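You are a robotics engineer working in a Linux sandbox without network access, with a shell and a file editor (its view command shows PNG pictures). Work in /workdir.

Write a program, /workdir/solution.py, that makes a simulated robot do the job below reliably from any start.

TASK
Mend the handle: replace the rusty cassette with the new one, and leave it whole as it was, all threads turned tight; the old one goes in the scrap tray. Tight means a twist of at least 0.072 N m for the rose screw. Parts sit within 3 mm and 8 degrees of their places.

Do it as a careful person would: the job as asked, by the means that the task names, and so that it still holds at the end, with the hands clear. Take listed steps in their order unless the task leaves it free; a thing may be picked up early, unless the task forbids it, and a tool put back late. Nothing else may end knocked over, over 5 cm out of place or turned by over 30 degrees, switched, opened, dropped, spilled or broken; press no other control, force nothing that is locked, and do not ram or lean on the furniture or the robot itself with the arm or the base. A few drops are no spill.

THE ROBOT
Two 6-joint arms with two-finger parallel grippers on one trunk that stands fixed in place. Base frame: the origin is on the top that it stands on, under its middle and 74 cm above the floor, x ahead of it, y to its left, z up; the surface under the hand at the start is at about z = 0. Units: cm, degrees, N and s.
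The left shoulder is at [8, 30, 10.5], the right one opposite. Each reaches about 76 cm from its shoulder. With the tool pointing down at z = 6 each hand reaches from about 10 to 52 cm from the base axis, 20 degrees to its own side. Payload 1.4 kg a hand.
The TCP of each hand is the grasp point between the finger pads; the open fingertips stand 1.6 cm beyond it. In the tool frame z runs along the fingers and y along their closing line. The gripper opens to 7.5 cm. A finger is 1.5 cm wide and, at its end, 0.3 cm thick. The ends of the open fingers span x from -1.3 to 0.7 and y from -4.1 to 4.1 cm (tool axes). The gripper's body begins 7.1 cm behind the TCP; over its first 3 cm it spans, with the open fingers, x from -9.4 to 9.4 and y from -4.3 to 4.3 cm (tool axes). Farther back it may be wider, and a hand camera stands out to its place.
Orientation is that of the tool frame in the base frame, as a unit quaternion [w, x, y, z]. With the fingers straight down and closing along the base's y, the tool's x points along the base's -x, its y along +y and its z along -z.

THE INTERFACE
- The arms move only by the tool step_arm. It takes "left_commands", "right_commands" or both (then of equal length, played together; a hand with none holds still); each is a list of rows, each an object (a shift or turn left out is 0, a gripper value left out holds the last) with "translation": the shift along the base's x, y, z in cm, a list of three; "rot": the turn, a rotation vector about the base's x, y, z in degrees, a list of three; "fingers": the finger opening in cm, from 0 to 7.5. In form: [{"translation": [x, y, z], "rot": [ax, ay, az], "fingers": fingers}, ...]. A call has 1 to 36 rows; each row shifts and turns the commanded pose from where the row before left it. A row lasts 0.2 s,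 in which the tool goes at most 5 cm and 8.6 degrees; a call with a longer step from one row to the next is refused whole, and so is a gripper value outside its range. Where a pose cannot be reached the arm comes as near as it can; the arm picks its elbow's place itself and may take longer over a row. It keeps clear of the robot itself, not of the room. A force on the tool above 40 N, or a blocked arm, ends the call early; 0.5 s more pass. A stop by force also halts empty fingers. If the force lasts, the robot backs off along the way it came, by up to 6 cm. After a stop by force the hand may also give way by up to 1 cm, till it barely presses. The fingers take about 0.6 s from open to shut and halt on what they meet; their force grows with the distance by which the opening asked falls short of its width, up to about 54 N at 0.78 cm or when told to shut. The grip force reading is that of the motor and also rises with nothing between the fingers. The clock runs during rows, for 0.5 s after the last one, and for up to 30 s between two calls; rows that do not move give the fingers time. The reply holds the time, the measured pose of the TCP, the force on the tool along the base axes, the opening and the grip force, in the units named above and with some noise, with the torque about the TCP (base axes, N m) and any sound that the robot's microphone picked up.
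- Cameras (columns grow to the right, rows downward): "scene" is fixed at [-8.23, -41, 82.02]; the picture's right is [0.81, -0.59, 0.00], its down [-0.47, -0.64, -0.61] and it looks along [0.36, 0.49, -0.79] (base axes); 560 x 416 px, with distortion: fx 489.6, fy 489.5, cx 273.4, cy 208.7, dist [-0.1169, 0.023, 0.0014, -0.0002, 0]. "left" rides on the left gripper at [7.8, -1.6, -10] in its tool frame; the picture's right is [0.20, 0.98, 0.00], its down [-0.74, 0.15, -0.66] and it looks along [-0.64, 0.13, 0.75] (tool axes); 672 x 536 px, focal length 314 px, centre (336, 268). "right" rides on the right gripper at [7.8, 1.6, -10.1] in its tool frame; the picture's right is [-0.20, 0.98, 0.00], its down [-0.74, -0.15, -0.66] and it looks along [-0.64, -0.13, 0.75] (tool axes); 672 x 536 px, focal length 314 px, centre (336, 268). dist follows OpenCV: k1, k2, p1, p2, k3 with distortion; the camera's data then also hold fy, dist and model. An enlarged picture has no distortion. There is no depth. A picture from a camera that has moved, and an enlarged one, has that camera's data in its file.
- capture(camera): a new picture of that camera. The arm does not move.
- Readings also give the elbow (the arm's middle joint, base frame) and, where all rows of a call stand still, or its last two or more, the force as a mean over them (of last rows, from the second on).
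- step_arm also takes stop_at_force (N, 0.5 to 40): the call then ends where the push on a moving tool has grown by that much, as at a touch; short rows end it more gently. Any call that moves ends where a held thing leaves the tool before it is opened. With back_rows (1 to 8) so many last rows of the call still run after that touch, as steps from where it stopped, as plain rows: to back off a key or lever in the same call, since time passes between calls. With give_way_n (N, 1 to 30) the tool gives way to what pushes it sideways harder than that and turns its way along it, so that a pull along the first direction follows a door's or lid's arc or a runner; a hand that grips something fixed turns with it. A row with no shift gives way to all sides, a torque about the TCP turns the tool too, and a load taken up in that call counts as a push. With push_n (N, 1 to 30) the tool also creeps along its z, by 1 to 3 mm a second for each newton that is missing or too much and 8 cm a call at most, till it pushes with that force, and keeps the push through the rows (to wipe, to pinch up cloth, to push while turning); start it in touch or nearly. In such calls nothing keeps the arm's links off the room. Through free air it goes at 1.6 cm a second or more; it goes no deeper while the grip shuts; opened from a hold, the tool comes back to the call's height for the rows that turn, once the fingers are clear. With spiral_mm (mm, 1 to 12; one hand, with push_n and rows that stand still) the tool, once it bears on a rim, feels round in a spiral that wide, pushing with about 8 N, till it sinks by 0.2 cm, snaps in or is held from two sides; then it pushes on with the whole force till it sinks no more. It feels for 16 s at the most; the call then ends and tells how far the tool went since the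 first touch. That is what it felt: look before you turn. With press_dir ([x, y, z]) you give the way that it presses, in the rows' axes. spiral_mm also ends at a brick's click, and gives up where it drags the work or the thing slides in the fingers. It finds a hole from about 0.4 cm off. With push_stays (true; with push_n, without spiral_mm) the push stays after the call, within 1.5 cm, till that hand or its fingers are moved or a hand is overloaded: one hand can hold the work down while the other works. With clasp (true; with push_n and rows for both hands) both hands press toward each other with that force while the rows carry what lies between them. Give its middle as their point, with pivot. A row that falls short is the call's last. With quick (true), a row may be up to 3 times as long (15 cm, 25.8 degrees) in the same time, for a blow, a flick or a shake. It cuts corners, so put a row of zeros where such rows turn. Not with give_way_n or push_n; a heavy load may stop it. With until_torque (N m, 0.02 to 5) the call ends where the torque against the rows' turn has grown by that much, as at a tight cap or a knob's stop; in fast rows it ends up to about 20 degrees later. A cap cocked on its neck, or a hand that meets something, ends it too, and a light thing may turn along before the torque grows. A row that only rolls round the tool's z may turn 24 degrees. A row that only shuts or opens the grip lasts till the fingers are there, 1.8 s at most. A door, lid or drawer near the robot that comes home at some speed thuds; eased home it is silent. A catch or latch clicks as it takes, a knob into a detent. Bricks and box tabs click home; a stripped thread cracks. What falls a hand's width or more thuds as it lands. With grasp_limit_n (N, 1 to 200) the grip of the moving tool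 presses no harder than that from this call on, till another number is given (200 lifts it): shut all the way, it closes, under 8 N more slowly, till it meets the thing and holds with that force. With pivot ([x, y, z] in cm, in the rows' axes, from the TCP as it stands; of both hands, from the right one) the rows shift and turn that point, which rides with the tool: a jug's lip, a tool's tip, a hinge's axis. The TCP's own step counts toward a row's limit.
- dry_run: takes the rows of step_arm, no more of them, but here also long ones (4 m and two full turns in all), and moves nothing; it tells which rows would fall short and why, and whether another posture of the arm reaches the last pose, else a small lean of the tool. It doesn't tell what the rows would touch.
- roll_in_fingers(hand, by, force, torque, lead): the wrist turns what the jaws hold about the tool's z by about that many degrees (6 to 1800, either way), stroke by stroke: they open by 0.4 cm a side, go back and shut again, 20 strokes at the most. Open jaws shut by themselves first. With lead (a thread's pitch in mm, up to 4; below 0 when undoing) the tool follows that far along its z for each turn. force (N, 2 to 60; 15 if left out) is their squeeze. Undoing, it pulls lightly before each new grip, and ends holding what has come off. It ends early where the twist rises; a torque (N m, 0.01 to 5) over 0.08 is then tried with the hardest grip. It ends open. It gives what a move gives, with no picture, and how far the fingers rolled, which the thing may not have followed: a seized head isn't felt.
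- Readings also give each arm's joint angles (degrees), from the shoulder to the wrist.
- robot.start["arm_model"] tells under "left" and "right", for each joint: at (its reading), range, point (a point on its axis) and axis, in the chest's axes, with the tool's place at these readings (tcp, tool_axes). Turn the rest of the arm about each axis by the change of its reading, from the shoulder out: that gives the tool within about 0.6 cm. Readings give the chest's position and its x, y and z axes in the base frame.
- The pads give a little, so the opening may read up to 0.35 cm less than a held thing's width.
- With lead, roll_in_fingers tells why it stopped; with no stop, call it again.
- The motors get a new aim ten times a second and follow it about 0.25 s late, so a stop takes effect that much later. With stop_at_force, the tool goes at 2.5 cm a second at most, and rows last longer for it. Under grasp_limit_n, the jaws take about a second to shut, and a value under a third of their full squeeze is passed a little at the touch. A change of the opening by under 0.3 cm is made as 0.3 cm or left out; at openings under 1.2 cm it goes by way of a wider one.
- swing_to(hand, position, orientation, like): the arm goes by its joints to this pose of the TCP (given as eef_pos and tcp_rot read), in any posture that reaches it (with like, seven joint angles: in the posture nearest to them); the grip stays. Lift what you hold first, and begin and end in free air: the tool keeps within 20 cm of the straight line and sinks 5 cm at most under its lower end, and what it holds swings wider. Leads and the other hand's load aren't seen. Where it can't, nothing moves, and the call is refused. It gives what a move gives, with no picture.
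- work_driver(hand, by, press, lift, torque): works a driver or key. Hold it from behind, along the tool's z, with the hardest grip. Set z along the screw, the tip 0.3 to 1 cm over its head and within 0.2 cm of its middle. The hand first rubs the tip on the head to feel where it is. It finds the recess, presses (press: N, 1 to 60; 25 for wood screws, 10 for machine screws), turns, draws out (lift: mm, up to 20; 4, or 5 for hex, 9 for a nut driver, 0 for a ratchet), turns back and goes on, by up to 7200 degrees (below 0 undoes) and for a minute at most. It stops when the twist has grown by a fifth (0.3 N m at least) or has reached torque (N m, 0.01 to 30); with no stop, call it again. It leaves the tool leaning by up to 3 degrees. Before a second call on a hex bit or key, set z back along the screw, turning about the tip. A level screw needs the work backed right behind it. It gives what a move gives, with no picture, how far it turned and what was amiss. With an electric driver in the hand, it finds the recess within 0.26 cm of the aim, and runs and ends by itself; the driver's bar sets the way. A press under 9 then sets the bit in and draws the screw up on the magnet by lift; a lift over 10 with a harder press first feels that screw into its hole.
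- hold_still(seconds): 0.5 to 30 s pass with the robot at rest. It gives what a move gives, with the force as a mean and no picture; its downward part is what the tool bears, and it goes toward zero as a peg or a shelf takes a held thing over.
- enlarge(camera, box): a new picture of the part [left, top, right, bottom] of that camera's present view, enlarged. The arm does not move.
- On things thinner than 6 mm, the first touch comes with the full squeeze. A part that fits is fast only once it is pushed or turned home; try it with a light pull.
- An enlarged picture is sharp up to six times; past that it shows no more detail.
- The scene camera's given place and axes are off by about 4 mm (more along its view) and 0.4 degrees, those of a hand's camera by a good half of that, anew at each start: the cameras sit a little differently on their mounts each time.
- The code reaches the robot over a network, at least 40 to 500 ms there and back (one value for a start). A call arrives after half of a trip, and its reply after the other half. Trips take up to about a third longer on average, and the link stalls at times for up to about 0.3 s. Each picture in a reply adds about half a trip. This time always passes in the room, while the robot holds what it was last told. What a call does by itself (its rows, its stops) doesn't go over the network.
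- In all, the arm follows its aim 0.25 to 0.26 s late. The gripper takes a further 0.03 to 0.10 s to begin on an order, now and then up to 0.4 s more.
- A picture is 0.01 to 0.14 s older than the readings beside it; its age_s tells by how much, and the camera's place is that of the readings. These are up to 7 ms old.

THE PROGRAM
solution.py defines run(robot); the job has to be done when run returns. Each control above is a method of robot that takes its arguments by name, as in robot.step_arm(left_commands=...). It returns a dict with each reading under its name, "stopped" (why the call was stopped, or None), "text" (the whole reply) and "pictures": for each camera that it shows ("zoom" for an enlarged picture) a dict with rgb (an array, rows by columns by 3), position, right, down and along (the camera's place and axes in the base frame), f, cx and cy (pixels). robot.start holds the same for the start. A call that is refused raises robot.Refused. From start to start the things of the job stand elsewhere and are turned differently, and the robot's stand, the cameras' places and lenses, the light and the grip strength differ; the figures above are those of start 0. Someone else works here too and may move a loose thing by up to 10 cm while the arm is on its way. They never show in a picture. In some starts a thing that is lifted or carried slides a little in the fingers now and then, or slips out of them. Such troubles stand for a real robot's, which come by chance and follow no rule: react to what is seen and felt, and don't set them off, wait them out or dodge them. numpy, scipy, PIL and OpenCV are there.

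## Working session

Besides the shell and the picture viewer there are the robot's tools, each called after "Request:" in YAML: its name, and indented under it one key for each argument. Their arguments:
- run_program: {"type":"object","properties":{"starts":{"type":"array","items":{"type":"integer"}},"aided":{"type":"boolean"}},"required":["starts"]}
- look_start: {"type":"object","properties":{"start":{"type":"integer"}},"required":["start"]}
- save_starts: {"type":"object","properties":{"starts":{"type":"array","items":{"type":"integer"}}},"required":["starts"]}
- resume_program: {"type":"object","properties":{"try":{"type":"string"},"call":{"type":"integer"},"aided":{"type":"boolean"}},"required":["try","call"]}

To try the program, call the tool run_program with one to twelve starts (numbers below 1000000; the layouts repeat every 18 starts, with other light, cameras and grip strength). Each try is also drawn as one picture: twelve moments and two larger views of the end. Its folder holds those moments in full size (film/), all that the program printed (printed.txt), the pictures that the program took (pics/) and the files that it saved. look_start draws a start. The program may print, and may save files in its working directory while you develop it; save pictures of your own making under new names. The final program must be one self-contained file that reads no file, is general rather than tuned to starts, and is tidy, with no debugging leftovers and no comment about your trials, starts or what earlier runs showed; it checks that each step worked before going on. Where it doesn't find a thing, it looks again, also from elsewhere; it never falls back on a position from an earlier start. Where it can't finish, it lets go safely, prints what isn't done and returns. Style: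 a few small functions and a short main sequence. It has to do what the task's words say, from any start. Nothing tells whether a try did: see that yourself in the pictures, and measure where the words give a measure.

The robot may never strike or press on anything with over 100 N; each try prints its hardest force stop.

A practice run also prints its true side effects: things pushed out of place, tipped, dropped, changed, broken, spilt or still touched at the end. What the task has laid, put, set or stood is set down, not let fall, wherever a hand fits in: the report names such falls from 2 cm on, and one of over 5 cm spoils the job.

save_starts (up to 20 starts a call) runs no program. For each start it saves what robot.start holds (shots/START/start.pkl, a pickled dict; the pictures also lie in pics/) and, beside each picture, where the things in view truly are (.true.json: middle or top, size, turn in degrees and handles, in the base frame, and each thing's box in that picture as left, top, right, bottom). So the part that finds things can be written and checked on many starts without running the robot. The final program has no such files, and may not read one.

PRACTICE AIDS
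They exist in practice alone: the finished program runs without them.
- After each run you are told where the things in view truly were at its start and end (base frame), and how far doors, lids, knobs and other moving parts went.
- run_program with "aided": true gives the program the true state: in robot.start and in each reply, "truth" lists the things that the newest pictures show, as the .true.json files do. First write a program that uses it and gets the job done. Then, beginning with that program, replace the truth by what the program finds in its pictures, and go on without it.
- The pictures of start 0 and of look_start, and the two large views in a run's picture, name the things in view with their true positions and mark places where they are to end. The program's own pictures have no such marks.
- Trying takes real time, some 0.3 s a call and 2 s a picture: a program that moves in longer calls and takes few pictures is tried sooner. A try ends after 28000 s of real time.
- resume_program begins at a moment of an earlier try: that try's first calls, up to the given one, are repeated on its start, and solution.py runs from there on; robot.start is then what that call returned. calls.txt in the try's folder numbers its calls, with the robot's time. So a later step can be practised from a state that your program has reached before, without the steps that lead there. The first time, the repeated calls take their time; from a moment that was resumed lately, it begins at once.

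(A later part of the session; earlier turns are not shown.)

View /workdir/tmp/a.png

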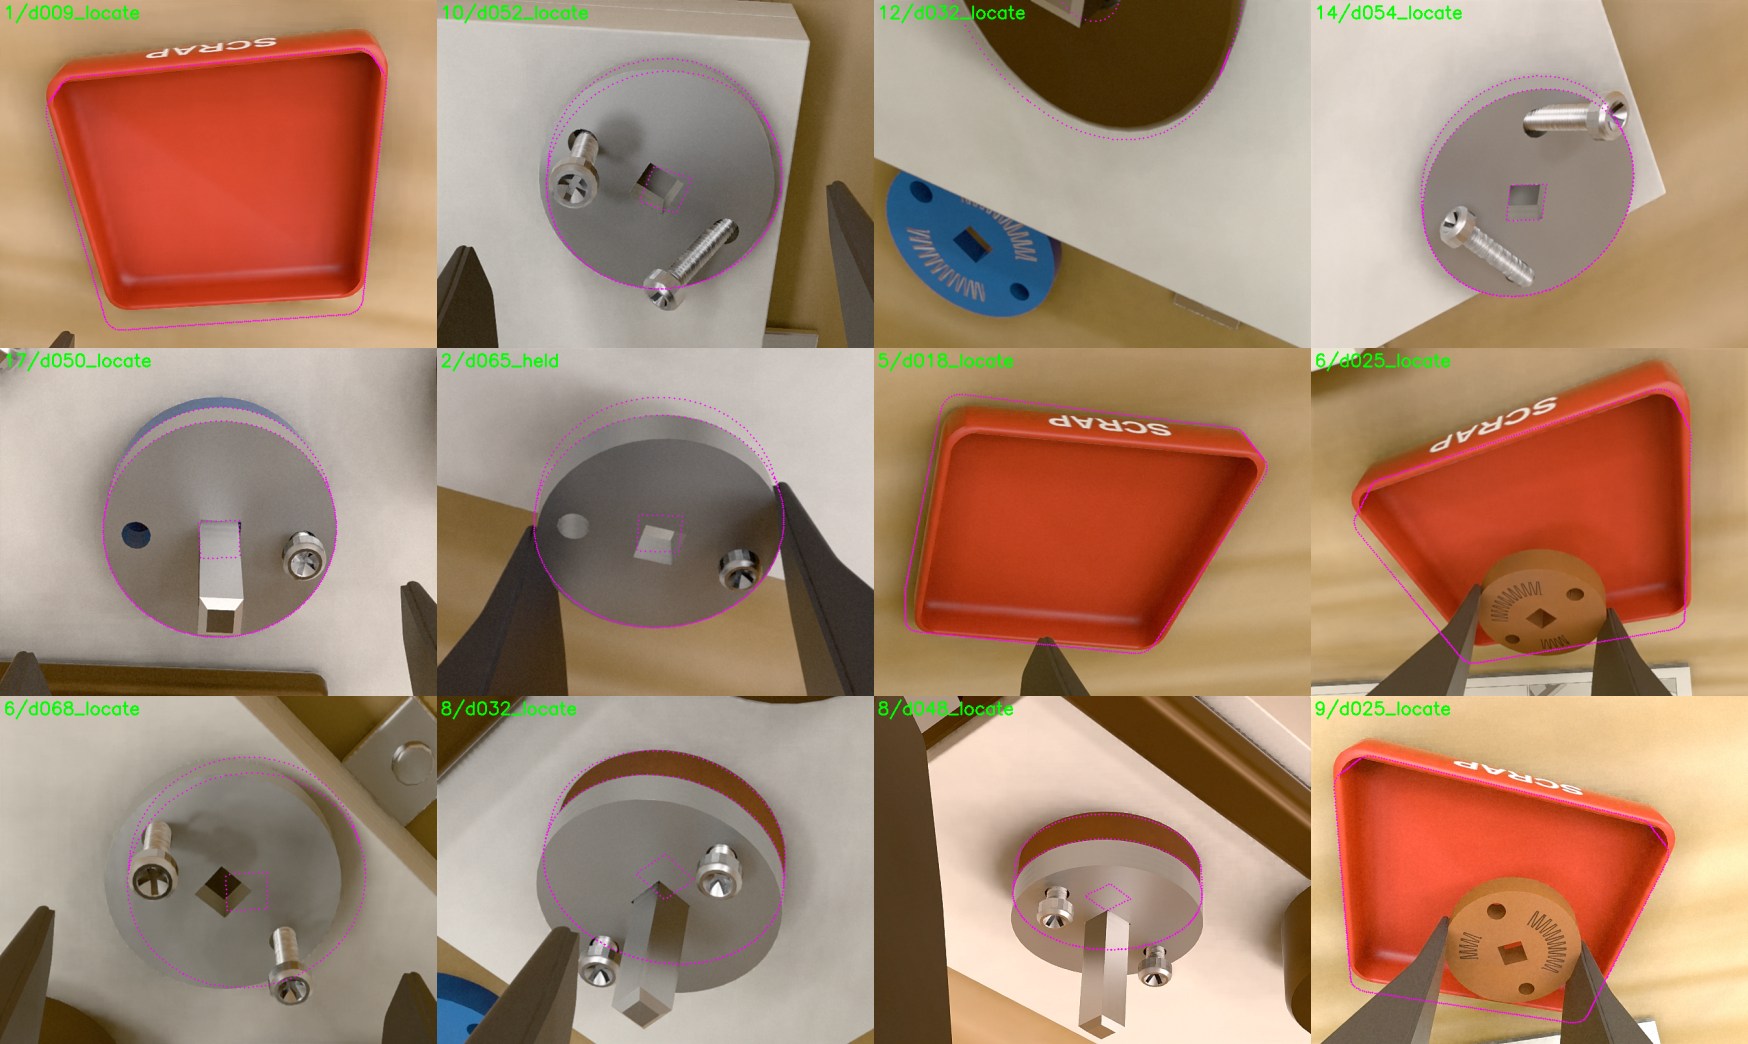

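```bash
cd /workdir; wc -l src/*.py x2.py; cat build.sh; cat src/1_geo.py src/2_see.py
```

```text
  100 src/1_geo.py
  151 src/2_see.py
  214 src/2_shape.py
  253 src/3_hand.py
  444 src/4_job.py
   74 src/dev.py
   29 x2.py
 1265 total
if [ "$1" = final ]; then cat src/[1-4]_*.py | grep -v '#DEV$' > solution.py; else cat src/[1-4]_*.py src/dev.py $@ > solution.py; fi
python3 -m py_compile solution.py
"""Replace the rusty spring cassette of a door handle.

Lever and cover are pulled off, the screws are undone with the fingertips and travel in the rose
plate, the cassettes are swapped, and all is put back. Units are cm, degrees and N. Poses are 4x4
matrices in the door's frame: the base's axes, with the origin on the table under the spindle.
"""
from dataclasses import dataclass
from itertools import groupby

import cv2
import numpy as np
from numpy.linalg import inv, norm
from scipy import ndimage
from scipy.optimize import least_squares
from scipy.spatial.transform import Rotation

DOOR_TOP, PLATE_TOP, SPINDLE_TOP = 3.5, 5.3, 8.5
DOOR = np.array([[-7, -6, DOOR_TOP], [7, -6, DOOR_TOP], [7, 15, DOOR_TOP], [-7, 15, DOOR_TOP]])
SCREWS = (1.8, -1.8)        # their places along y
PITCH, THREAD = .08, 6.6    # a screw's rise a turn, and its turns from tight to loose
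TIP = 1.6                   # from the TCP to the fingertips
TIGHT = 0.072               # N m


class Failed(Exception):
    """A step did not work."""


# ---------------------------------------------------------------- geometry

def rot(vector):
    return cv2.Rodrigues(np.radians(np.asarray(vector, float)))[0]


def rotvec(R):
    return np.degrees(cv2.Rodrigues(R)[0].ravel())


def pose(p=(0, 0, 0), R=np.eye(3)):
    T = np.eye(4)
    T[:3, :3], T[:3, 3] = R, p
    return T


def flat(x, y, z, yaw=0):
    return pose([x, y, z], rot([0, 0, yaw]))


def nudge(x):
    return pose(x[:3], rot(x[3:6]))


def about(point, vector):
    R = rot(vector)
    return pose(point - R @ point, R)


def raised(T, dz):
    return pose([0, 0, dz]) @ T


def down(yaw, lean=0):
    """Fingers down, the camera looking toward yaw, and the fingers leaning that way."""
    return rot([0, 0, yaw]) @ rot([0, -lean, 0]) @ np.diag([-1.0, 1, -1])


def apply(T, points):
    return np.asarray(points, float) @ T[:3, :3].T + T[:3, 3]


def unit(v):
    return v / np.maximum(norm(v, axis=-1, keepdims=True), 1e-9)


def wrap(angle, period=360):
    return (angle + period / 2) % period - period / 2


def heading(v):
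    return np.degrees(np.arctan2(v[1], v[0]))


def yaw_of(T):
    return heading(T[:, 1]) - 90


def tilt_of(T):
    return np.degrees(np.arccos(np.clip(T[2, 2], -1, 1)))


def grid(*axes):
    return np.stack(np.meshgrid(*axes, indexing="ij"), -1).reshape(-1, len(axes))


def outside(points, x0, x1, y0, y1):
    """How far the points lie outside a rectangle, seen from above."""
    x, y = points[..., 0], points[..., 1]
    return np.hypot(x - np.clip(x, x0, x1), y - np.clip(y, y0, y1))


# ---------------------------------------------------------------- pictures

class View:
    """A picture with its camera's pose T; log holds the colours' logarithms."""

    def __init__(self, picture):
        u, _, vt = np.linalg.svd(np.transpose([picture["right"], picture["down"], picture["along"]]))
        self.T = pose(picture["position"], u @ vt)
        self.f, self.centre = picture["f"], np.array([picture["cx"], picture["cy"]]) - .5
        rgb = np.ascontiguousarray(picture["rgb"])
        if picture.get("dist") is not None:
            K = np.array([[self.f, 0, self.centre[0]], [0, picture["fy"], self.centre[1]], [0, 0, 1]])
            rgb = cv2.undistort(rgb, K, np.array(picture["dist"], float))
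        self.size = np.array(rgb.shape[1::-1])
        self.log = np.log(rgb.astype(np.float32) + 8)

    def project(self, points, camera=None):
        c = apply(inv(self.T if camera is None else camera), points)
        return self.centre + self.f * c[..., :2] / np.maximum(c[..., 2:], .5)

    def rays(self, pixels):
        xy = (np.asarray(pixels, float) - self.centre) / self.f
        return np.concatenate([xy, np.ones_like(xy[..., :1])], -1)

    def hit(self, pixels, z, camera=None):
        """Where the pixels' rays meet the plane at height z."""
        T = self.T if camera is None else camera
        rays = self.rays(pixels) @ T[:3, :3].T
        return T[:3, 3] + rays * (z - T[2, 3]) / rays[..., 2:]

    def shows(self, pixels, margin=3):
        return np.all((pixels > margin) & (pixels < self.size - 1 - margin), axis=-1)

    def scale(self, point):
        """Pixels a cm at the point."""
        return self.f / max(apply(inv(self.T), point)[2], 1)

    def blurred(self, sigma):
        return cv2.GaussianBlur(self.log, (0, 0), sigma)


def sample(image, pixels):
    return np.concatenate([cv2.remap(image, rows, None, cv2.INTER_LINEAR, borderMode=cv2.BORDER_REPLICATE)
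                           for rows in np.array_split(pixels.astype(np.float32), len(pixels) // 30000 + 1)])


def placed(points, places):
    """The points at each of the places (x, y, z, yaw)."""
    turned = (points[:, 0] + 1j * points[:, 1]) * np.exp(1j * np.radians(places[:, 3:]))
    return np.stack([turned.real, turned.imag, 0 * turned.real + points[:, 2]], -1) + places[:, None, :3]


def mean_at(view, image, points, places, unseen):
    """For each place, the image's mean over the points."""
    pixels = view.project(placed(points, places))
    return np.where(view.shows(pixels), sample(image, pixels), unseen).mean(1)


def match_door(view, places):
    """The place that best shows a white slab with a dark brown handle on it and none round it."""
    image = view.blurred(1)
    pale, light = image[..., 2] - image[..., 0], image[..., 1]
    bright = light > np.percentile(light, 60) - .7
    wood, white = np.percentile(pale[bright], [20, 97])
    slab = np.clip((pale - wood) / (white - wood) * 3 - 1, 0, 1).astype(np.float32) * bright
    brown = (~bright & (pale < (wood + white) / 2)).astype(np.float32)
    table = (1 - slab) * np.where(bright, 1, .5).astype(np.float32)
    points = grid(np.arange(-8, 8.1, 2), np.linspace(-7, 16, 12), [DOOR_TOP])
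    within = outside(points, -7, 7, -6, 15) == 0
    handle = np.r_[grid([-1.5, 0, 1.5], [-1.5, 0, 1.5], [6.1]), grid([0], np.arange(11), [9.8])]
    score = (mean_at(view, slab, points[within], places, .4) + mean_at(view, table, points[~within], places, .5)
             + .7 * mean_at(view, brown, handle, places, .2))
    return flat(*places[score.argmax()])


def door_edges(view, reach):
    """The edges of the door's top, each as (number, two rays through it, its doubt in pixels)."""
    image = view.blurred(.8)
    pixels = view.project(grid(np.linspace(-5, 5, 15), np.linspace(-4, 13, 21), [DOOR_TOP]))
    pixels = pixels[view.shows(pixels)]
    if len(pixels) < 10:
        return []
    colours = sample(image, pixels[None])[0]
    white = np.median(colours[colours[:, 2] >= np.percentile(colours[:, 2], 90) - .2], axis=0)
    edges = []
    for k in range(4):
        a, b = DOOR[k], DOOR[(k + 1) % 4]
        points = np.linspace(a, b, 100)[2:-2]
        points = points[view.shows(view.project(points), -reach / 2)]
        pixels = view.project(points)
        if len(points) < 12 or norm(pixels[-1] - pixels[0]) < 30:
            continue
        normal = unit(pixels[-1] - pixels[0])[::-1] * [1, -1]
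        normal *= np.sign(normal @ (view.project(points[0] + np.cross(b - a, [0, 0, .01])) - pixels[0]))
        face = np.mean((view.project(points - [0, 0, DOOR_TOP]) - pixels) @ normal)
        found = white_edge(view, image, white, pixels[0], pixels[-1], normal, reach, face > 4)
        if found is not None:
            edges.append((k, unit(view.rays(found)), .3 if face < 0 else 3 if face < 5 else .6))
    return edges


def white_edge(view, image, white, start, end, normal, reach, innermost):
    """Two pixels on the straight line near start-end at which the white ends, or None."""
    count = int(norm(end - start) / 3)
    base, offsets, each = np.linspace(start, end, count), np.arange(-reach - 6, reach + 7), np.arange(count)
    pixels = base[:, None] + offsets[:, None] * normal
    profile = sample(image, pixels)
    drop = -np.gradient(profile[..., 1:].mean(-1), axis=1)
    inner, outer = np.roll(profile, 3, 1), np.roll(profile, -4, 1)
    votes = (np.clip(drop / .03, 0, 1) * view.shows(pixels) * (outer[..., 0] > inner[..., 0] - .8)
             * (abs(inner[..., 2] - inner[..., 0] - white[2] + white[0]) < .13) * (inner[..., 2] > white[2] - .6))
    ends = grid(*[np.arange(2 * reach + 1) + 6] * 2)
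    lines = np.rint(np.linspace(ends[:, 0], ends[:, 1], count).T).astype(int)
    score = (votes * (1 + drop))[each, lines].sum(1)
    best, rivals = score.argmax(), score * np.all(ends < ends[score.argmax()] - 3, axis=1)
    if innermost and rivals.max() > score[best] / 2:
        best = rivals.argmax()
    near = lines[best][:, None] + np.arange(-2, 3)
    peak = near[each, drop[each[:, None], near].argmax(1)]
    before, at, after = (drop[each, peak + i] for i in (-1, 0, 1))
    offset = offsets[peak] + (before - after) / 2 / np.minimum(before - 2 * at + after, -1e-6)
    good = (votes[each, peak] > .4) & (at >= before) & (at >= after)
    for tolerance in (1.5, 1, .7, .7):
        if good.sum() < max(10, count / 6):
            return None
        line = np.polyfit(each[good], offset[good], 1)
        good &= abs(np.polyval(line, each) - offset) < tolerance
    along = each[good].mean() + each[good].std() * np.array([-1, 1])
    return start + np.outer(along / (count - 1), end - start) + np.outer(np.polyval(line, along), normal)


def edge_misfit(camera, edges):
    return np.concatenate([rays @ camera[:3, :3].T @ unit(np.cross(DOOR[k] - camera[:3, 3], DOOR[(k + 1) % 4] - DOOR[k]))
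                           * 314 / doubt for k, rays, doubt in edges])


def fingertip(view):
    """The pixel of the near corner of the dark finger in an enlarged picture, or None."""
    red = view.blurred(1.5)[..., 0]
    finger, ground = np.percentile(red, [8, 60])
    labels, _ = ndimage.label(red < .35 * finger + .65 * ground)
    if not labels[-1].any():
        return None
    rows, columns = np.nonzero(labels == np.bincount(labels[-1][labels[-1] > 0]).argmax())
    points = view.hit(np.c_[columns, rows], TIP, view.mount)
    front = points[:, 0].max()
    if not .3 < np.ptp(points[points[:, 0] > front - .4, 1]) < .65:
        return None
    return view.project([front, points[points[:, 0] > front - .06, 1].mean(), TIP], view.mount)
```

```bash
cd /workdir; cat src/2_shape.py src/3_hand.py
```

```text
# ---------------------------------------------------------------- shapes

def ring(radius, z, y=0, count=48):
    a = np.arange(count) * 2 * np.pi / count
    return np.c_[radius * np.cos(a), y + radius * np.sin(a), z + 0 * a]


def drum(*profile):
    return np.concatenate([ring(radius, z) for radius, z in profile])


def square(side, z):
    return apply(flat(0, 0, z, 45), ring(side / 2 ** .5, 0, count=4))


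def bar(half, bottom, top, length, bevel):
    return np.r_[grid([-half, half], [0, length - bevel], [bottom + bevel, top - bevel]),
                 grid([bevel - half, half - bevel], [0, length - bevel], [bottom, top]),
                 grid([bevel - half, half - bevel], [length], [bottom + bevel, top - bevel])]


def along(loops, step=.1):
    """Points at even steps along closed lines, and the line's direction at each."""
    points, directions = [], []
    for loop in loops:
        sides = np.roll(loop, -1, 0) - loop
        ends = np.cumsum(norm(sides, axis=1))
        at = np.arange(step / 2, ends[-1], step)
        side = np.searchsorted(ends, at)
        directions.append(unit(sides[side]))
        points.append(loop[side] + sides[side] - (ends[side] - at)[:, None] * directions[-1])
    return np.concatenate(points), np.concatenate(directions)


def outline(view, T, bodies):
    """The outline of convex bodies at T as the view shows it, in their own frame."""
    pixels = [view.project(apply(T, body)).astype(np.float32) for body in bodies]
    hulls = [cv2.convexHull(each, returnPoints=False).ravel() for each in pixels]
    parts = []
    for body, hull in zip(bodies, hulls):
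        points, directions = along([body[hull]])
        free = [all(cv2.pointPolygonTest(each[other], tuple(pixel), True) < 1 for each, other in zip(pixels, hulls))
                for pixel in view.project(apply(T, points))]
        parts.append((points[free], directions[free]))
    return tuple(map(np.concatenate, zip(*parts)))


def slopes(view, sigma):
    """The colours' gradients as complex numbers, in units of the picture's grain."""
    down_, right = np.gradient(view.blurred(sigma), axis=(0, 1))
    slope = right + 1j * down_
    return slope / (3 * np.median(norm(slope[::4, ::4], axis=-1)) + .003)


def sample_complex(image, pixels):
    return sample(image.real, pixels) + 1j * sample(image.imag, pixels)


def normals(view, points, directions):
    return unit(view.project(points + .01 * directions) - view.project(points)) @ [1j, -1]


def on_edges(view, T, lines, places, blur):
    """For each of the places in the frame T, how well the lines run along edges there, up to 1."""
    slope = slopes(view, 1.5)
    field = ndimage.gaussian_filter((slope ** 2).sum(-1) / (norm(slope, axis=-1) ** 2 + 1), blur)
    points, ahead = (apply(T, placed(each, places)) for each in (lines[0], lines[0] + lines[1]))
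    pixels = view.project(points)
    score = (sample_complex(field, pixels) / normals(view, points, ahead - points) ** 2).real
    return (score * view.shows(pixels)).mean(1)


def match_lines(view, T, lines, places, blur):
    return T @ flat(*places[on_edges(view, T, lines, places, blur * view.scale(T[:3, 3])).argmax()])


def nearest_edges(view, slope, points, directions, reach):
    """For each point of a line: whether an edge runs near it, its pixel, and the way to its brighter side."""
    normal, offsets = normals(view, points, directions), np.arange(-reach - 1, reach + 2)
    across = np.c_[normal.real, normal.imag]
    pixels = view.project(points)[:, None] + offsets[:, None] * across[:, None]
    turned = sample_complex(slope, pixels) / normal[:, None, None]
    strength, sideways = norm(turned.real, axis=-1), norm(turned.imag, axis=-1)
    peaks = ((strength >= np.roll(strength, 1, 1)) & (strength >= np.roll(strength, -1, 1)) & (strength > .7)
             & (sideways < .5 * strength) & (abs(offsets) <= reach) & view.shows(pixels))
    each, peak = np.arange(len(points)), np.argmax(peaks * np.log1p(strength) / (1 + (offsets / reach) ** 2), 1)
    before, at, after = (strength[each, peak + i] for i in (-1, 0, 1))
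    shift = np.clip((before - after) / 2 / np.minimum(before - 2 * at + after, -1e-6), -1, 1)
    brighter = np.sign(turned.real[each, peak].sum(-1))
    return peaks[each, peak], pixels[each, peak] + shift[:, None] * across, brighter[:, None] * across


def fit_edges(view, T, lines_at, doubt):
    """Fits a pose near T, and how far light bleeds over edges. Gives it and the share of the lines seen."""
    slope, x, doubt = slopes(view, 1.2), np.zeros(7), np.r_[doubt, 1]
    for reach in (8, 5, 3, 2):
        now = T @ nudge(x)
        points, directions = lines_at(now)
        seen, edge, across = nearest_edges(view, slope, apply(now, points), directions @ now[:3, :3].T, reach)

        def misfit(x):
            return ((view.project(apply(T @ nudge(x), points)) - edge) * across).sum(1)[seen] - x[6]

        for _ in range(2):
            weight = 1 / (1 + (3 * misfit(x) / reach) ** 2)
            x = least_squares(lambda x: np.r_[weight * misfit(x) / 2.5, x / doubt], x, method="lm", ftol=1e-3).x
    fit_edges.x = x  #DEV
    return T @ nudge(x), np.sum(abs(misfit(x)) < 1.5) / len(points)


@dataclass(eq=False)
class Part:
    """A thing whose frame T lies at the middle of its underside, and has no yaw when it is mounted."""
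    name: str
    colours: tuple          # the least and most logarithms of red and blue over green, and of green over the picture's
    radius: float
    height: float
    seat: float = 0         # the height of its underside when mounted
    tip: float = 0          # the fingertips' height over its underside when it is held
    box: tuple = (0, 0, 0, 0)   # seen from above, it reaches its radius beyond this rectangle
    bodies: tuple = ()      # convex clouds of points
    marks: tuple = ()       # closed lines on its top
    period: int = 180       # it is the same after this turn
    turns: tuple = (0,)     # the yaws at which it is sought
    yaws: tuple = tuple(range(-180, 180, 15))   # from where it can be gripped
    snaps: bool = False     # it is a push fit
    T: np.ndarray = None

    def mounted(self):
        return [flat(0, 0, self.seat, yaw) for yaw in range(0, 360, self.period)]

    def solid(self):
        top = self.T[2, 3] + max(self.height, 2.9 * (self.name == "plate"))
        return (self.T, *self.box, self.radius, top)

    def band(self, low, high, step):
        """Points at its top's height that lie between low and high beyond its outline."""
        x0, x1, y0, y1 = np.add(self.box, np.array([-1, 1, -1, 1]) * (self.radius + high))
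        points = grid(*(np.linspace(a, b, int((b - a) / step) + 2) for a, b in ((x0, x1), (y0, y1))), [self.height])
        beyond = outside(points, *self.box) - self.radius
        return points[(beyond >= low) & (beyond <= high + .01)]

    def lines(self, view, T, marks=None):
        lines = [outline(view, T, self.bodies)] + [along([mark]) for mark in self.marks[:marks]]
        return tuple(map(np.concatenate, zip(*lines)))

    def measure(self, view, T, reach):
        """Its pose by its edges, at most reach from T, or None."""
        shifts, doubt = np.linspace(-reach, reach, 2 * int(reach / .12) + 1), np.array([.5, .5, .4, 4, 4, 6])
        lines = [each[::3] for each in self.lines(view, T, marks=1)]
        T = match_lines(view, T, lines, grid(shifts, shifts, [0], range(-12, 13, 2) if any(self.box) else [0]), .08)
        if len(self.marks) > 1:
            T = fit_edges(view, T, lambda T: self.lines(view, T, marks=1), doubt * [1, 1, 1, 1, 1, .01])[0]
            turn = 4 if on_spindle(T) and T[2, 3] < SPINDLE_TOP else 22 * len(self.marks)
            T = match_lines(view, T, along(self.marks[1:]), grid([0], [0], [0], np.arange(-turn, turn + 1, 2)), .03)
        T, share = fit_edges(view, T, lambda T: self.lines(view, T), doubt)
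        self.share, self.last = share, T  #DEV
        return T if share > .45 else None

    def likely(self, view, places):
        """Up to three of the places at which the picture looks like the part, the best first."""
        image = view.blurred(.8)
        colours = np.dstack([image[..., [0, 2]] - image[..., 1:2], image[..., 1] - np.percentile(image[..., 1], 60)])
        alike = np.exp(-norm((colours - np.clip(colours, *self.colours)) / [.1, .1, .2], axis=-1) ** 2).astype(np.float32)
        sight = unit(view.T[:3, 3] - places[:, :3])
        places = places[view.shows(view.project(places[:, :3])) & (sight[:, 2] > .55)]
        if not len(places):
            return
        step = 1.6 if self.box[0] else .8
        within = mean_at(view, alike, self.band(-9, -.3, step), places, .3)
        places, within = places[within > .4], within[within > .4]
        if not len(places):
            return
        score = within - mean_at(view, alike, self.band(.8, 1.9, step), places, .1)
        if not any(self.box):
            score += on_edges(view, np.eye(4), along([ring(self.radius, self.height)], .4), places, 2)
        for _ in range(3):
            if score.max() > .35:
                best = places[score.argmax()]
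                self.score = score.max()  #DEV
                yield flat(*best)
                score[norm(places[:, :2] - best[:2], axis=1) < 2] = 0


def handle_parts():
    brown = (.25, -1.5, -3), (.65, -.5, -1.05)
    cassette = dict(radius=2.44, height=1, seat=3.5, tip=.25, bodies=(drum((2.44, 0), (2.44, 1)),),
                    marks=(ring(2.44, 1), square(.86, 1), *(ring(.3, 1, y) for y in SCREWS)))
    corners = grid([-5.3, 5.3], [-4.3, 4.3], [0])
    return [
        Part("lever", brown, 1, 4, 6.1, 2, (0, 0, 0, 10), period=360, turns=range(0, 360, 10), yaws=(-90, 90), snaps=True,
             bodies=(drum((1.2, 0), (1.2, .3)), drum((1, 0), (1, 3.88), (.85, 4.03)), bar(.85, 2.85, 3.82, 11, .2))),
        Part("cover", brown, 2.84, 2.6, 3.5, .9, period=360, yaws=(-105, -90, -75, 75, 90, 105), snaps=True,
             bodies=(drum((2.83, 0), (2.85, 2.25), (2.7, 2.6)),), marks=(ring(.68, 2.6),)),
        Part("plate", ((-.1, -.2, -.8), (.15, .1, -.15)), 2.5, .8, 4.5, .3,
             bodies=(drum((2.5, 0), (2.5, .8)),), marks=(ring(2.5, .8), square(.86, .8))),
        Part("rusty cassette", ((.5, -1.2, -1.5), (1, -.5, -.2)), **cassette),
        Part("new cassette", ((-2, .15, -1.5), (-.25, 1, .5)), **cassette),
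        Part("tray", ((.85, -.7, -3), (2.5, .2, 0)), .7, 2.2, box=(-5.3, 5.3, -4.3, 4.3), turns=range(0, 180, 10),
             bodies=(np.concatenate([corner + drum((.7, 0), (.7, 2.2)) for corner in corners]),))]


def on_spindle(T):
    return norm(T[:2, 3]) < .6


def resting(part, origin, yaw=0):
    """The places (x, y, z, yaw) on the table and the door at which a part may lie."""
    step = .8 if any(part.box) else .35
    places = grid(np.arange(4, 58, step), np.arange(-54, 46, step), [0], np.add(part.turns, yaw)) - np.r_[origin, 0]
    places[outside(places, -7, 7, -6, 15) == 0, 2] = DOOR_TOP
    return places


# ---------------------------------------------------------------- the arms

JOINTS = [0, 1, 3, 4, 5, 6]
# How far the readings may be off: joints, camera mount, base, sag and wrist, which last, and the
# play of the tool's pose, which changes with the posture.
DOUBT = np.r_[1, .7, 1.2, 3, 3, 4, [.17] * 3, [.2] * 3, 1.5, 1.5, .7, .5, [.3] * 3, [.06] * 3, [.2] * 3]
MOUNT, PLAY = slice(6, 12), slice(19, 25)
TRAVEL = 13.6               # at this height of the TCP, hand and load clear everything


class Hand:
    """One arm, which learns from its camera how far its readings are from the truth."""

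    def __init__(self, robot, side):
        self.robot, self.side = robot, side
        model, chest = robot.start["arm_model"][side], np.array(robot.start["chest position"])
        self.axis, self.point, self.zero, self.range = (
            np.array(model[key])[JOINTS] for key in ("axis", "point", "at", "range"))
        self.point = self.point + chest
        axes = Rotation.from_matrix(np.transpose(model["tool_axes"])).as_matrix()
        self.rest = pose(model["tcp"] + chest, axes)
        self.origin = np.zeros(3)
        self.error, self.cov, self.learnt_at = np.zeros(len(DOUBT)), np.diag(DOUBT ** 2), np.zeros(6)
        self.heard = ""
        self.take(robot.start)
        self.aim = self.home = self.read
        self.wide = self.view(robot.start["pictures"][side])

    def take(self, reply):
        w, x, y, z = reply[self.side + "_tcp_rot"]
        self.read = pose(reply[self.side + "_eef_pos"], Rotation.from_quat([x, y, z, w]).as_matrix())
        self.q = np.array(reply[self.side + "_joint angles"])[JOINTS]
        self.width = reply[self.side + "_grip_width"]
        self.force = np.array(reply.get(self.side + "_mean force", reply[self.side + "_force"]))
        self.twist = reply[self.side + "_moment"][2]
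        self.heard += str(reply.get("heard", ""))
        self.stopped = reply.get("stopped")
        self.reply = reply  #DEV

    def chain(self, q):
        """The tool's pose at these joint angles, and each joint's axis and place."""
        T, axes, points = np.eye(4), [], []
        for axis, point, turn in zip(self.axis, self.point, q - self.zero):
            axes.append(T[:3, :3] @ axis)
            points.append(apply(T, point))
            T = T @ about(point, axis * turn)
        return T @ self.rest, np.array(axes), np.array(points)

    def joints(self, read):
        """The joint angles for a pose, or None."""
        q, azimuth = self.zero.copy(), heading(read[:3, 3] - self.point[0])
        q[0], q[5] = azimuth * self.axis[0, 2], wrap(yaw_of(read) - azimuth) * self.axis[5, 2]
        for _ in range(12):
            T, axes, points = self.chain(q)
            miss = np.r_[read[:3, 3] - T[:3, 3], rotvec(read[:3, :3] @ T[:3, :3].T)]
            if abs(miss).max() < .01:
                return q
            J = np.r_[np.radians(np.cross(axes, T[:3, 3] - points)).T, axes.T]
            step = np.linalg.solve(J.T @ J + 1e-6 * np.eye(6), J.T @ miss)
            q = q + step * min(1, 25 / abs(step).max())
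        return None

    def fading(self, q):
        keep = np.ones(len(DOUBT))
        keep[PLAY] = np.exp(-norm((q - self.learnt_at) * [1, 1, 1, 1, 1, .2]) / 15)
        return keep

    def true(self, read, q, error=None):
        """Where the tool truly is when it reads so."""
        e = self.error * self.fading(q) if error is None else error
        _, axes, points = self.chain(q)
        turns = e[:6].copy()
        turns[1] += e[15] * (norm(points[3, :2] - points[0, :2]) / 35 - 1)
        T = pose(e[12:15] - self.origin)
        for axis, point, turn in zip(axes, points, turns):
            T = T @ about(point, axis * turn)
        T = T @ pose(e[16:19] @ [axes[4], np.cross(axes[5], axes[4]), axes[5]]) @ read
        return pose(T[:3, 3] + e[19:22], rot(e[22:25]) @ T[:3, :3])

    @property
    def tool(self):
        return self.true(self.read, self.q)

    @property
    def base(self):
        return self.point[0] - self.origin

    def order(self, goal):
        """The reading at which the tool truly is at the goal, and its joint angles or None."""
        read, q = pose(self.origin) @ goal, self.q
        for _ in range(2):
            read = read @ inv(self.true(read, q)) @ goal
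            q = self.joints(read)
            if q is None:
                return read, None
        return read @ inv(self.true(read, q)) @ goal, q

    def reaches(self, goal):
        q = self.order(goal)[1]
        return q is not None and q[2] > 20 and min((q - self.range[:, 0]).min(), (self.range[:, 1] - q).min()) > 2

    def effort(self, goal):
        """Grows with the reach and with the wrist's roll."""
        out = goal[:2, 3] - self.base[:2]
        return norm(out) / 2 + abs(wrap(yaw_of(goal) - heading(out))) / 15

    def within_reach(self, goal):
        """The goal, leant outward as far as the arm needs that."""
        x, y = unit(goal[:2, 3] - self.base[:2])
        for lean in range(0, 46, 3):
            leant = about(goal[:3, 3], [lean * y, -lean * x, 0]) @ goal
            if self.reaches(leant):
                return leant
        raise Failed(f"the {self.side} hand cannot reach {goal[:3, 3].round(1)}")

    def hover(self, T, height):
        return self.within_reach(raised(T, height - T[2, 3]))

    # ---- moving

    def step(self, rows, **options):
        """Plays rows while the other hand holds its pose. Tells whether they ran to the end."""
        for i in range(0, len(rows), 36):
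            commands = {side + "_commands": [{}] * len(rows[i:i + 36]) for side in ("left", "right")}
            commands[self.side + "_commands"] = rows[i:i + 36]
            reply = self.robot.step_arm(**commands, **options)
            self.take(reply)
            if self.stopped:
                print("   stop:", reply["stopped"][:80], self.tool[:3, 3])  #DEV
                self.aim = self.read
                return False
        return True

    def rows(self, goals, speed=2.5, turn=8.4):
        """The rows that lead straight from goal to goal."""
        rows = []
        for goal in goals:
            read = self.order(goal)[0]
            rows += rows_between(self.aim, read, speed, turn)
            self.aim = read
        return rows

    def follow(self, goals, speed=2.5, **options):
        return self.step(self.rows(goals, speed) + [{}], **options)

    def travel(self, goal, fingers=None):
        """Up, across and down to the goal, leaning outward wherever the arm needs that."""
        goals = [self.within_reach(goal)]
        if norm((goal - self.tool)[:2, 3]) > 1.5 or abs(wrap(yaw_of(goal) - yaw_of(self.tool))) > 20:
            height = max(TRAVEL, goal[2, 3])
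            a, b = (self.order(self.hover(T, height))[1] for T in (self.tool, goal))
            way = np.linspace(a, b, int(abs(b - a).max() / 24) + 2)
            goals = [self.hover(self.true(self.chain(q)[0], q), height) for q in way] + goals
        rows = self.rows(goals, 3)
        if fingers is not None:
            rows[len(rows) // 2]["fingers"] = fingers
        if not self.step(rows + [{}]):
            raise Failed(f"the {self.side} hand was stopped on its way")

    def move(self, goal, **options):
        return self.follow([goal], **options)

    def settle(self, goal, within=.07):
        """In free air: takes out what the soft joints have left of the way to the goal."""
        read = self.order(goal)[0]
        rows = rows_between(self.aim, read)
        self.aim = read
        if norm(rows[0]["translation"]) > .03 or norm(rows[0]["rot"]) > .2:
            self.step(rows + [{}])
        for gain in (.9, .7, .6):
            shift, turn = read[:3, 3] - self.read[:3, 3], rotvec(read[:3, :3] @ self.read[:3, :3].T)
            if norm(shift) < within and norm(turn) < .7:
                break
            self.step(rows_between(pose(), nudge(gain * np.r_[shift, turn])) + [{}])

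    def grip(self, opening):
        self.step([{"fingers": opening}, {}, {}])

    # ---- seeing

    def view(self, picture):
        view = View(picture)
        view.mount = inv(self.read) @ view.T
        view.T = self.camera(view)
        return view

    def camera(self, view):
        return self.tool @ view.mount @ nudge(self.error[MOUNT])

    def look(self):
        self.wide = self.view(self.robot.capture(camera=self.side)["pictures"][self.side])
        return self.wide

    def zoom(self, points, margin):
        """An enlarged picture of the points and so many cm round them."""
        wide, points = self.wide, np.reshape(points, (-1, 3))
        wide.T = self.camera(wide)
        pixels = np.clip(wide.project(points), 0, wide.size)
        span = np.ptp(pixels, axis=0) + 2 * margin * wide.scale(points.mean(0))
        half = wide.size / 2 * np.clip(max(span / wide.size), 1 / 6, .9)
        middle = np.clip((pixels.min(0) + pixels.max(0)) / 2, half, wide.size - half)
        box = [int(round(edge)) for edge in np.r_[middle - half, middle + half]]
        return self.view(self.robot.enlarge(camera=self.side, box=box)["pictures"]["zoom"])

    def learn(self, view, misfit):
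        """Kalman update of the arm's errors by misfit(tool, camera), unless that is implausible."""
        keep = self.fading(self.q)
        root = np.linalg.cholesky(self.cov * np.outer(keep, keep) + np.diag(DOUBT ** 2 * (1 - keep ** 2) + 1e-10))

        def residuals(z):
            error = self.error * keep + root @ z
            tool = self.true(self.read, self.q, error)
            return np.r_[misfit(tool, tool @ view.mount @ nudge(error[MOUNT])), z]

        fit = least_squares(residuals, np.zeros(len(DOUBT)), method="lm", ftol=1e-3)
        self.cost = fit.cost  #DEV
        if fit.cost > 14:
            return False
        self.error, self.learnt_at = self.error * keep + root @ fit.x, self.q
        self.cov = root @ inv(fit.jac.T @ fit.jac) @ root.T
        view.T = self.camera(view)
        return True

    def sight_door(self, first=False):
        """Corrects the arm's errors by the door's edges. Tells whether enough of them were seen."""
        view = self.look()
        before = self.tool  #DEV
        if first:
            view.T = inv(match_door(view, grid(*[np.arange(-5, 5, .5)] * 2, [0], [-8, -4, 0, 4, 8]))) @ view.T
        edges = door_edges(view, 24 if first else 10)
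        for kept in [edges] + [edges[:i] + edges[i + 1:] for i in range(len(edges))]:
            if len(kept) >= (3 if first else 2) and self.learn(view, lambda _, camera: edge_misfit(camera, kept)):
                print("   door", self.side, len(kept), "of", len(edges), round(self.cost, 1), self.tool[:3, 3] - before[:3, 3], rotvec(self.tool[:3, :3] @ before[:3, :3].T))  #DEV
                return True
        print("   door NOT SEEN", self.side, len(edges)); dump("nodoor", self, view)  #DEV
        return False

    def sight_tip(self, side):
        """Corrects the camera's place on the hand by one fingertip."""
        corner = np.array([.57, side * (self.width / 2 + .15), TIP])
        view = self.zoom(apply(self.tool, corner), 0)
        pixel = fingertip(view)
        dump("tip", self, view)  #DEV
        return pixel is not None and self.learn(
            view, lambda tool, camera: (view.project(apply(tool, corner), camera) - pixel) / 2.5)


def rows_between(a, b, longest=4.5, widest=8.4):
    shift, turn = b[:3, 3] - a[:3, 3], rotvec(b[:3, :3] @ a[:3, :3].T)
    count = int(max(norm(shift) / longest, norm(turn) / widest)) + 1
    return [{"translation": (shift / count).tolist(), "rot": (turn / count).tolist()} for _ in range(count)]
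```

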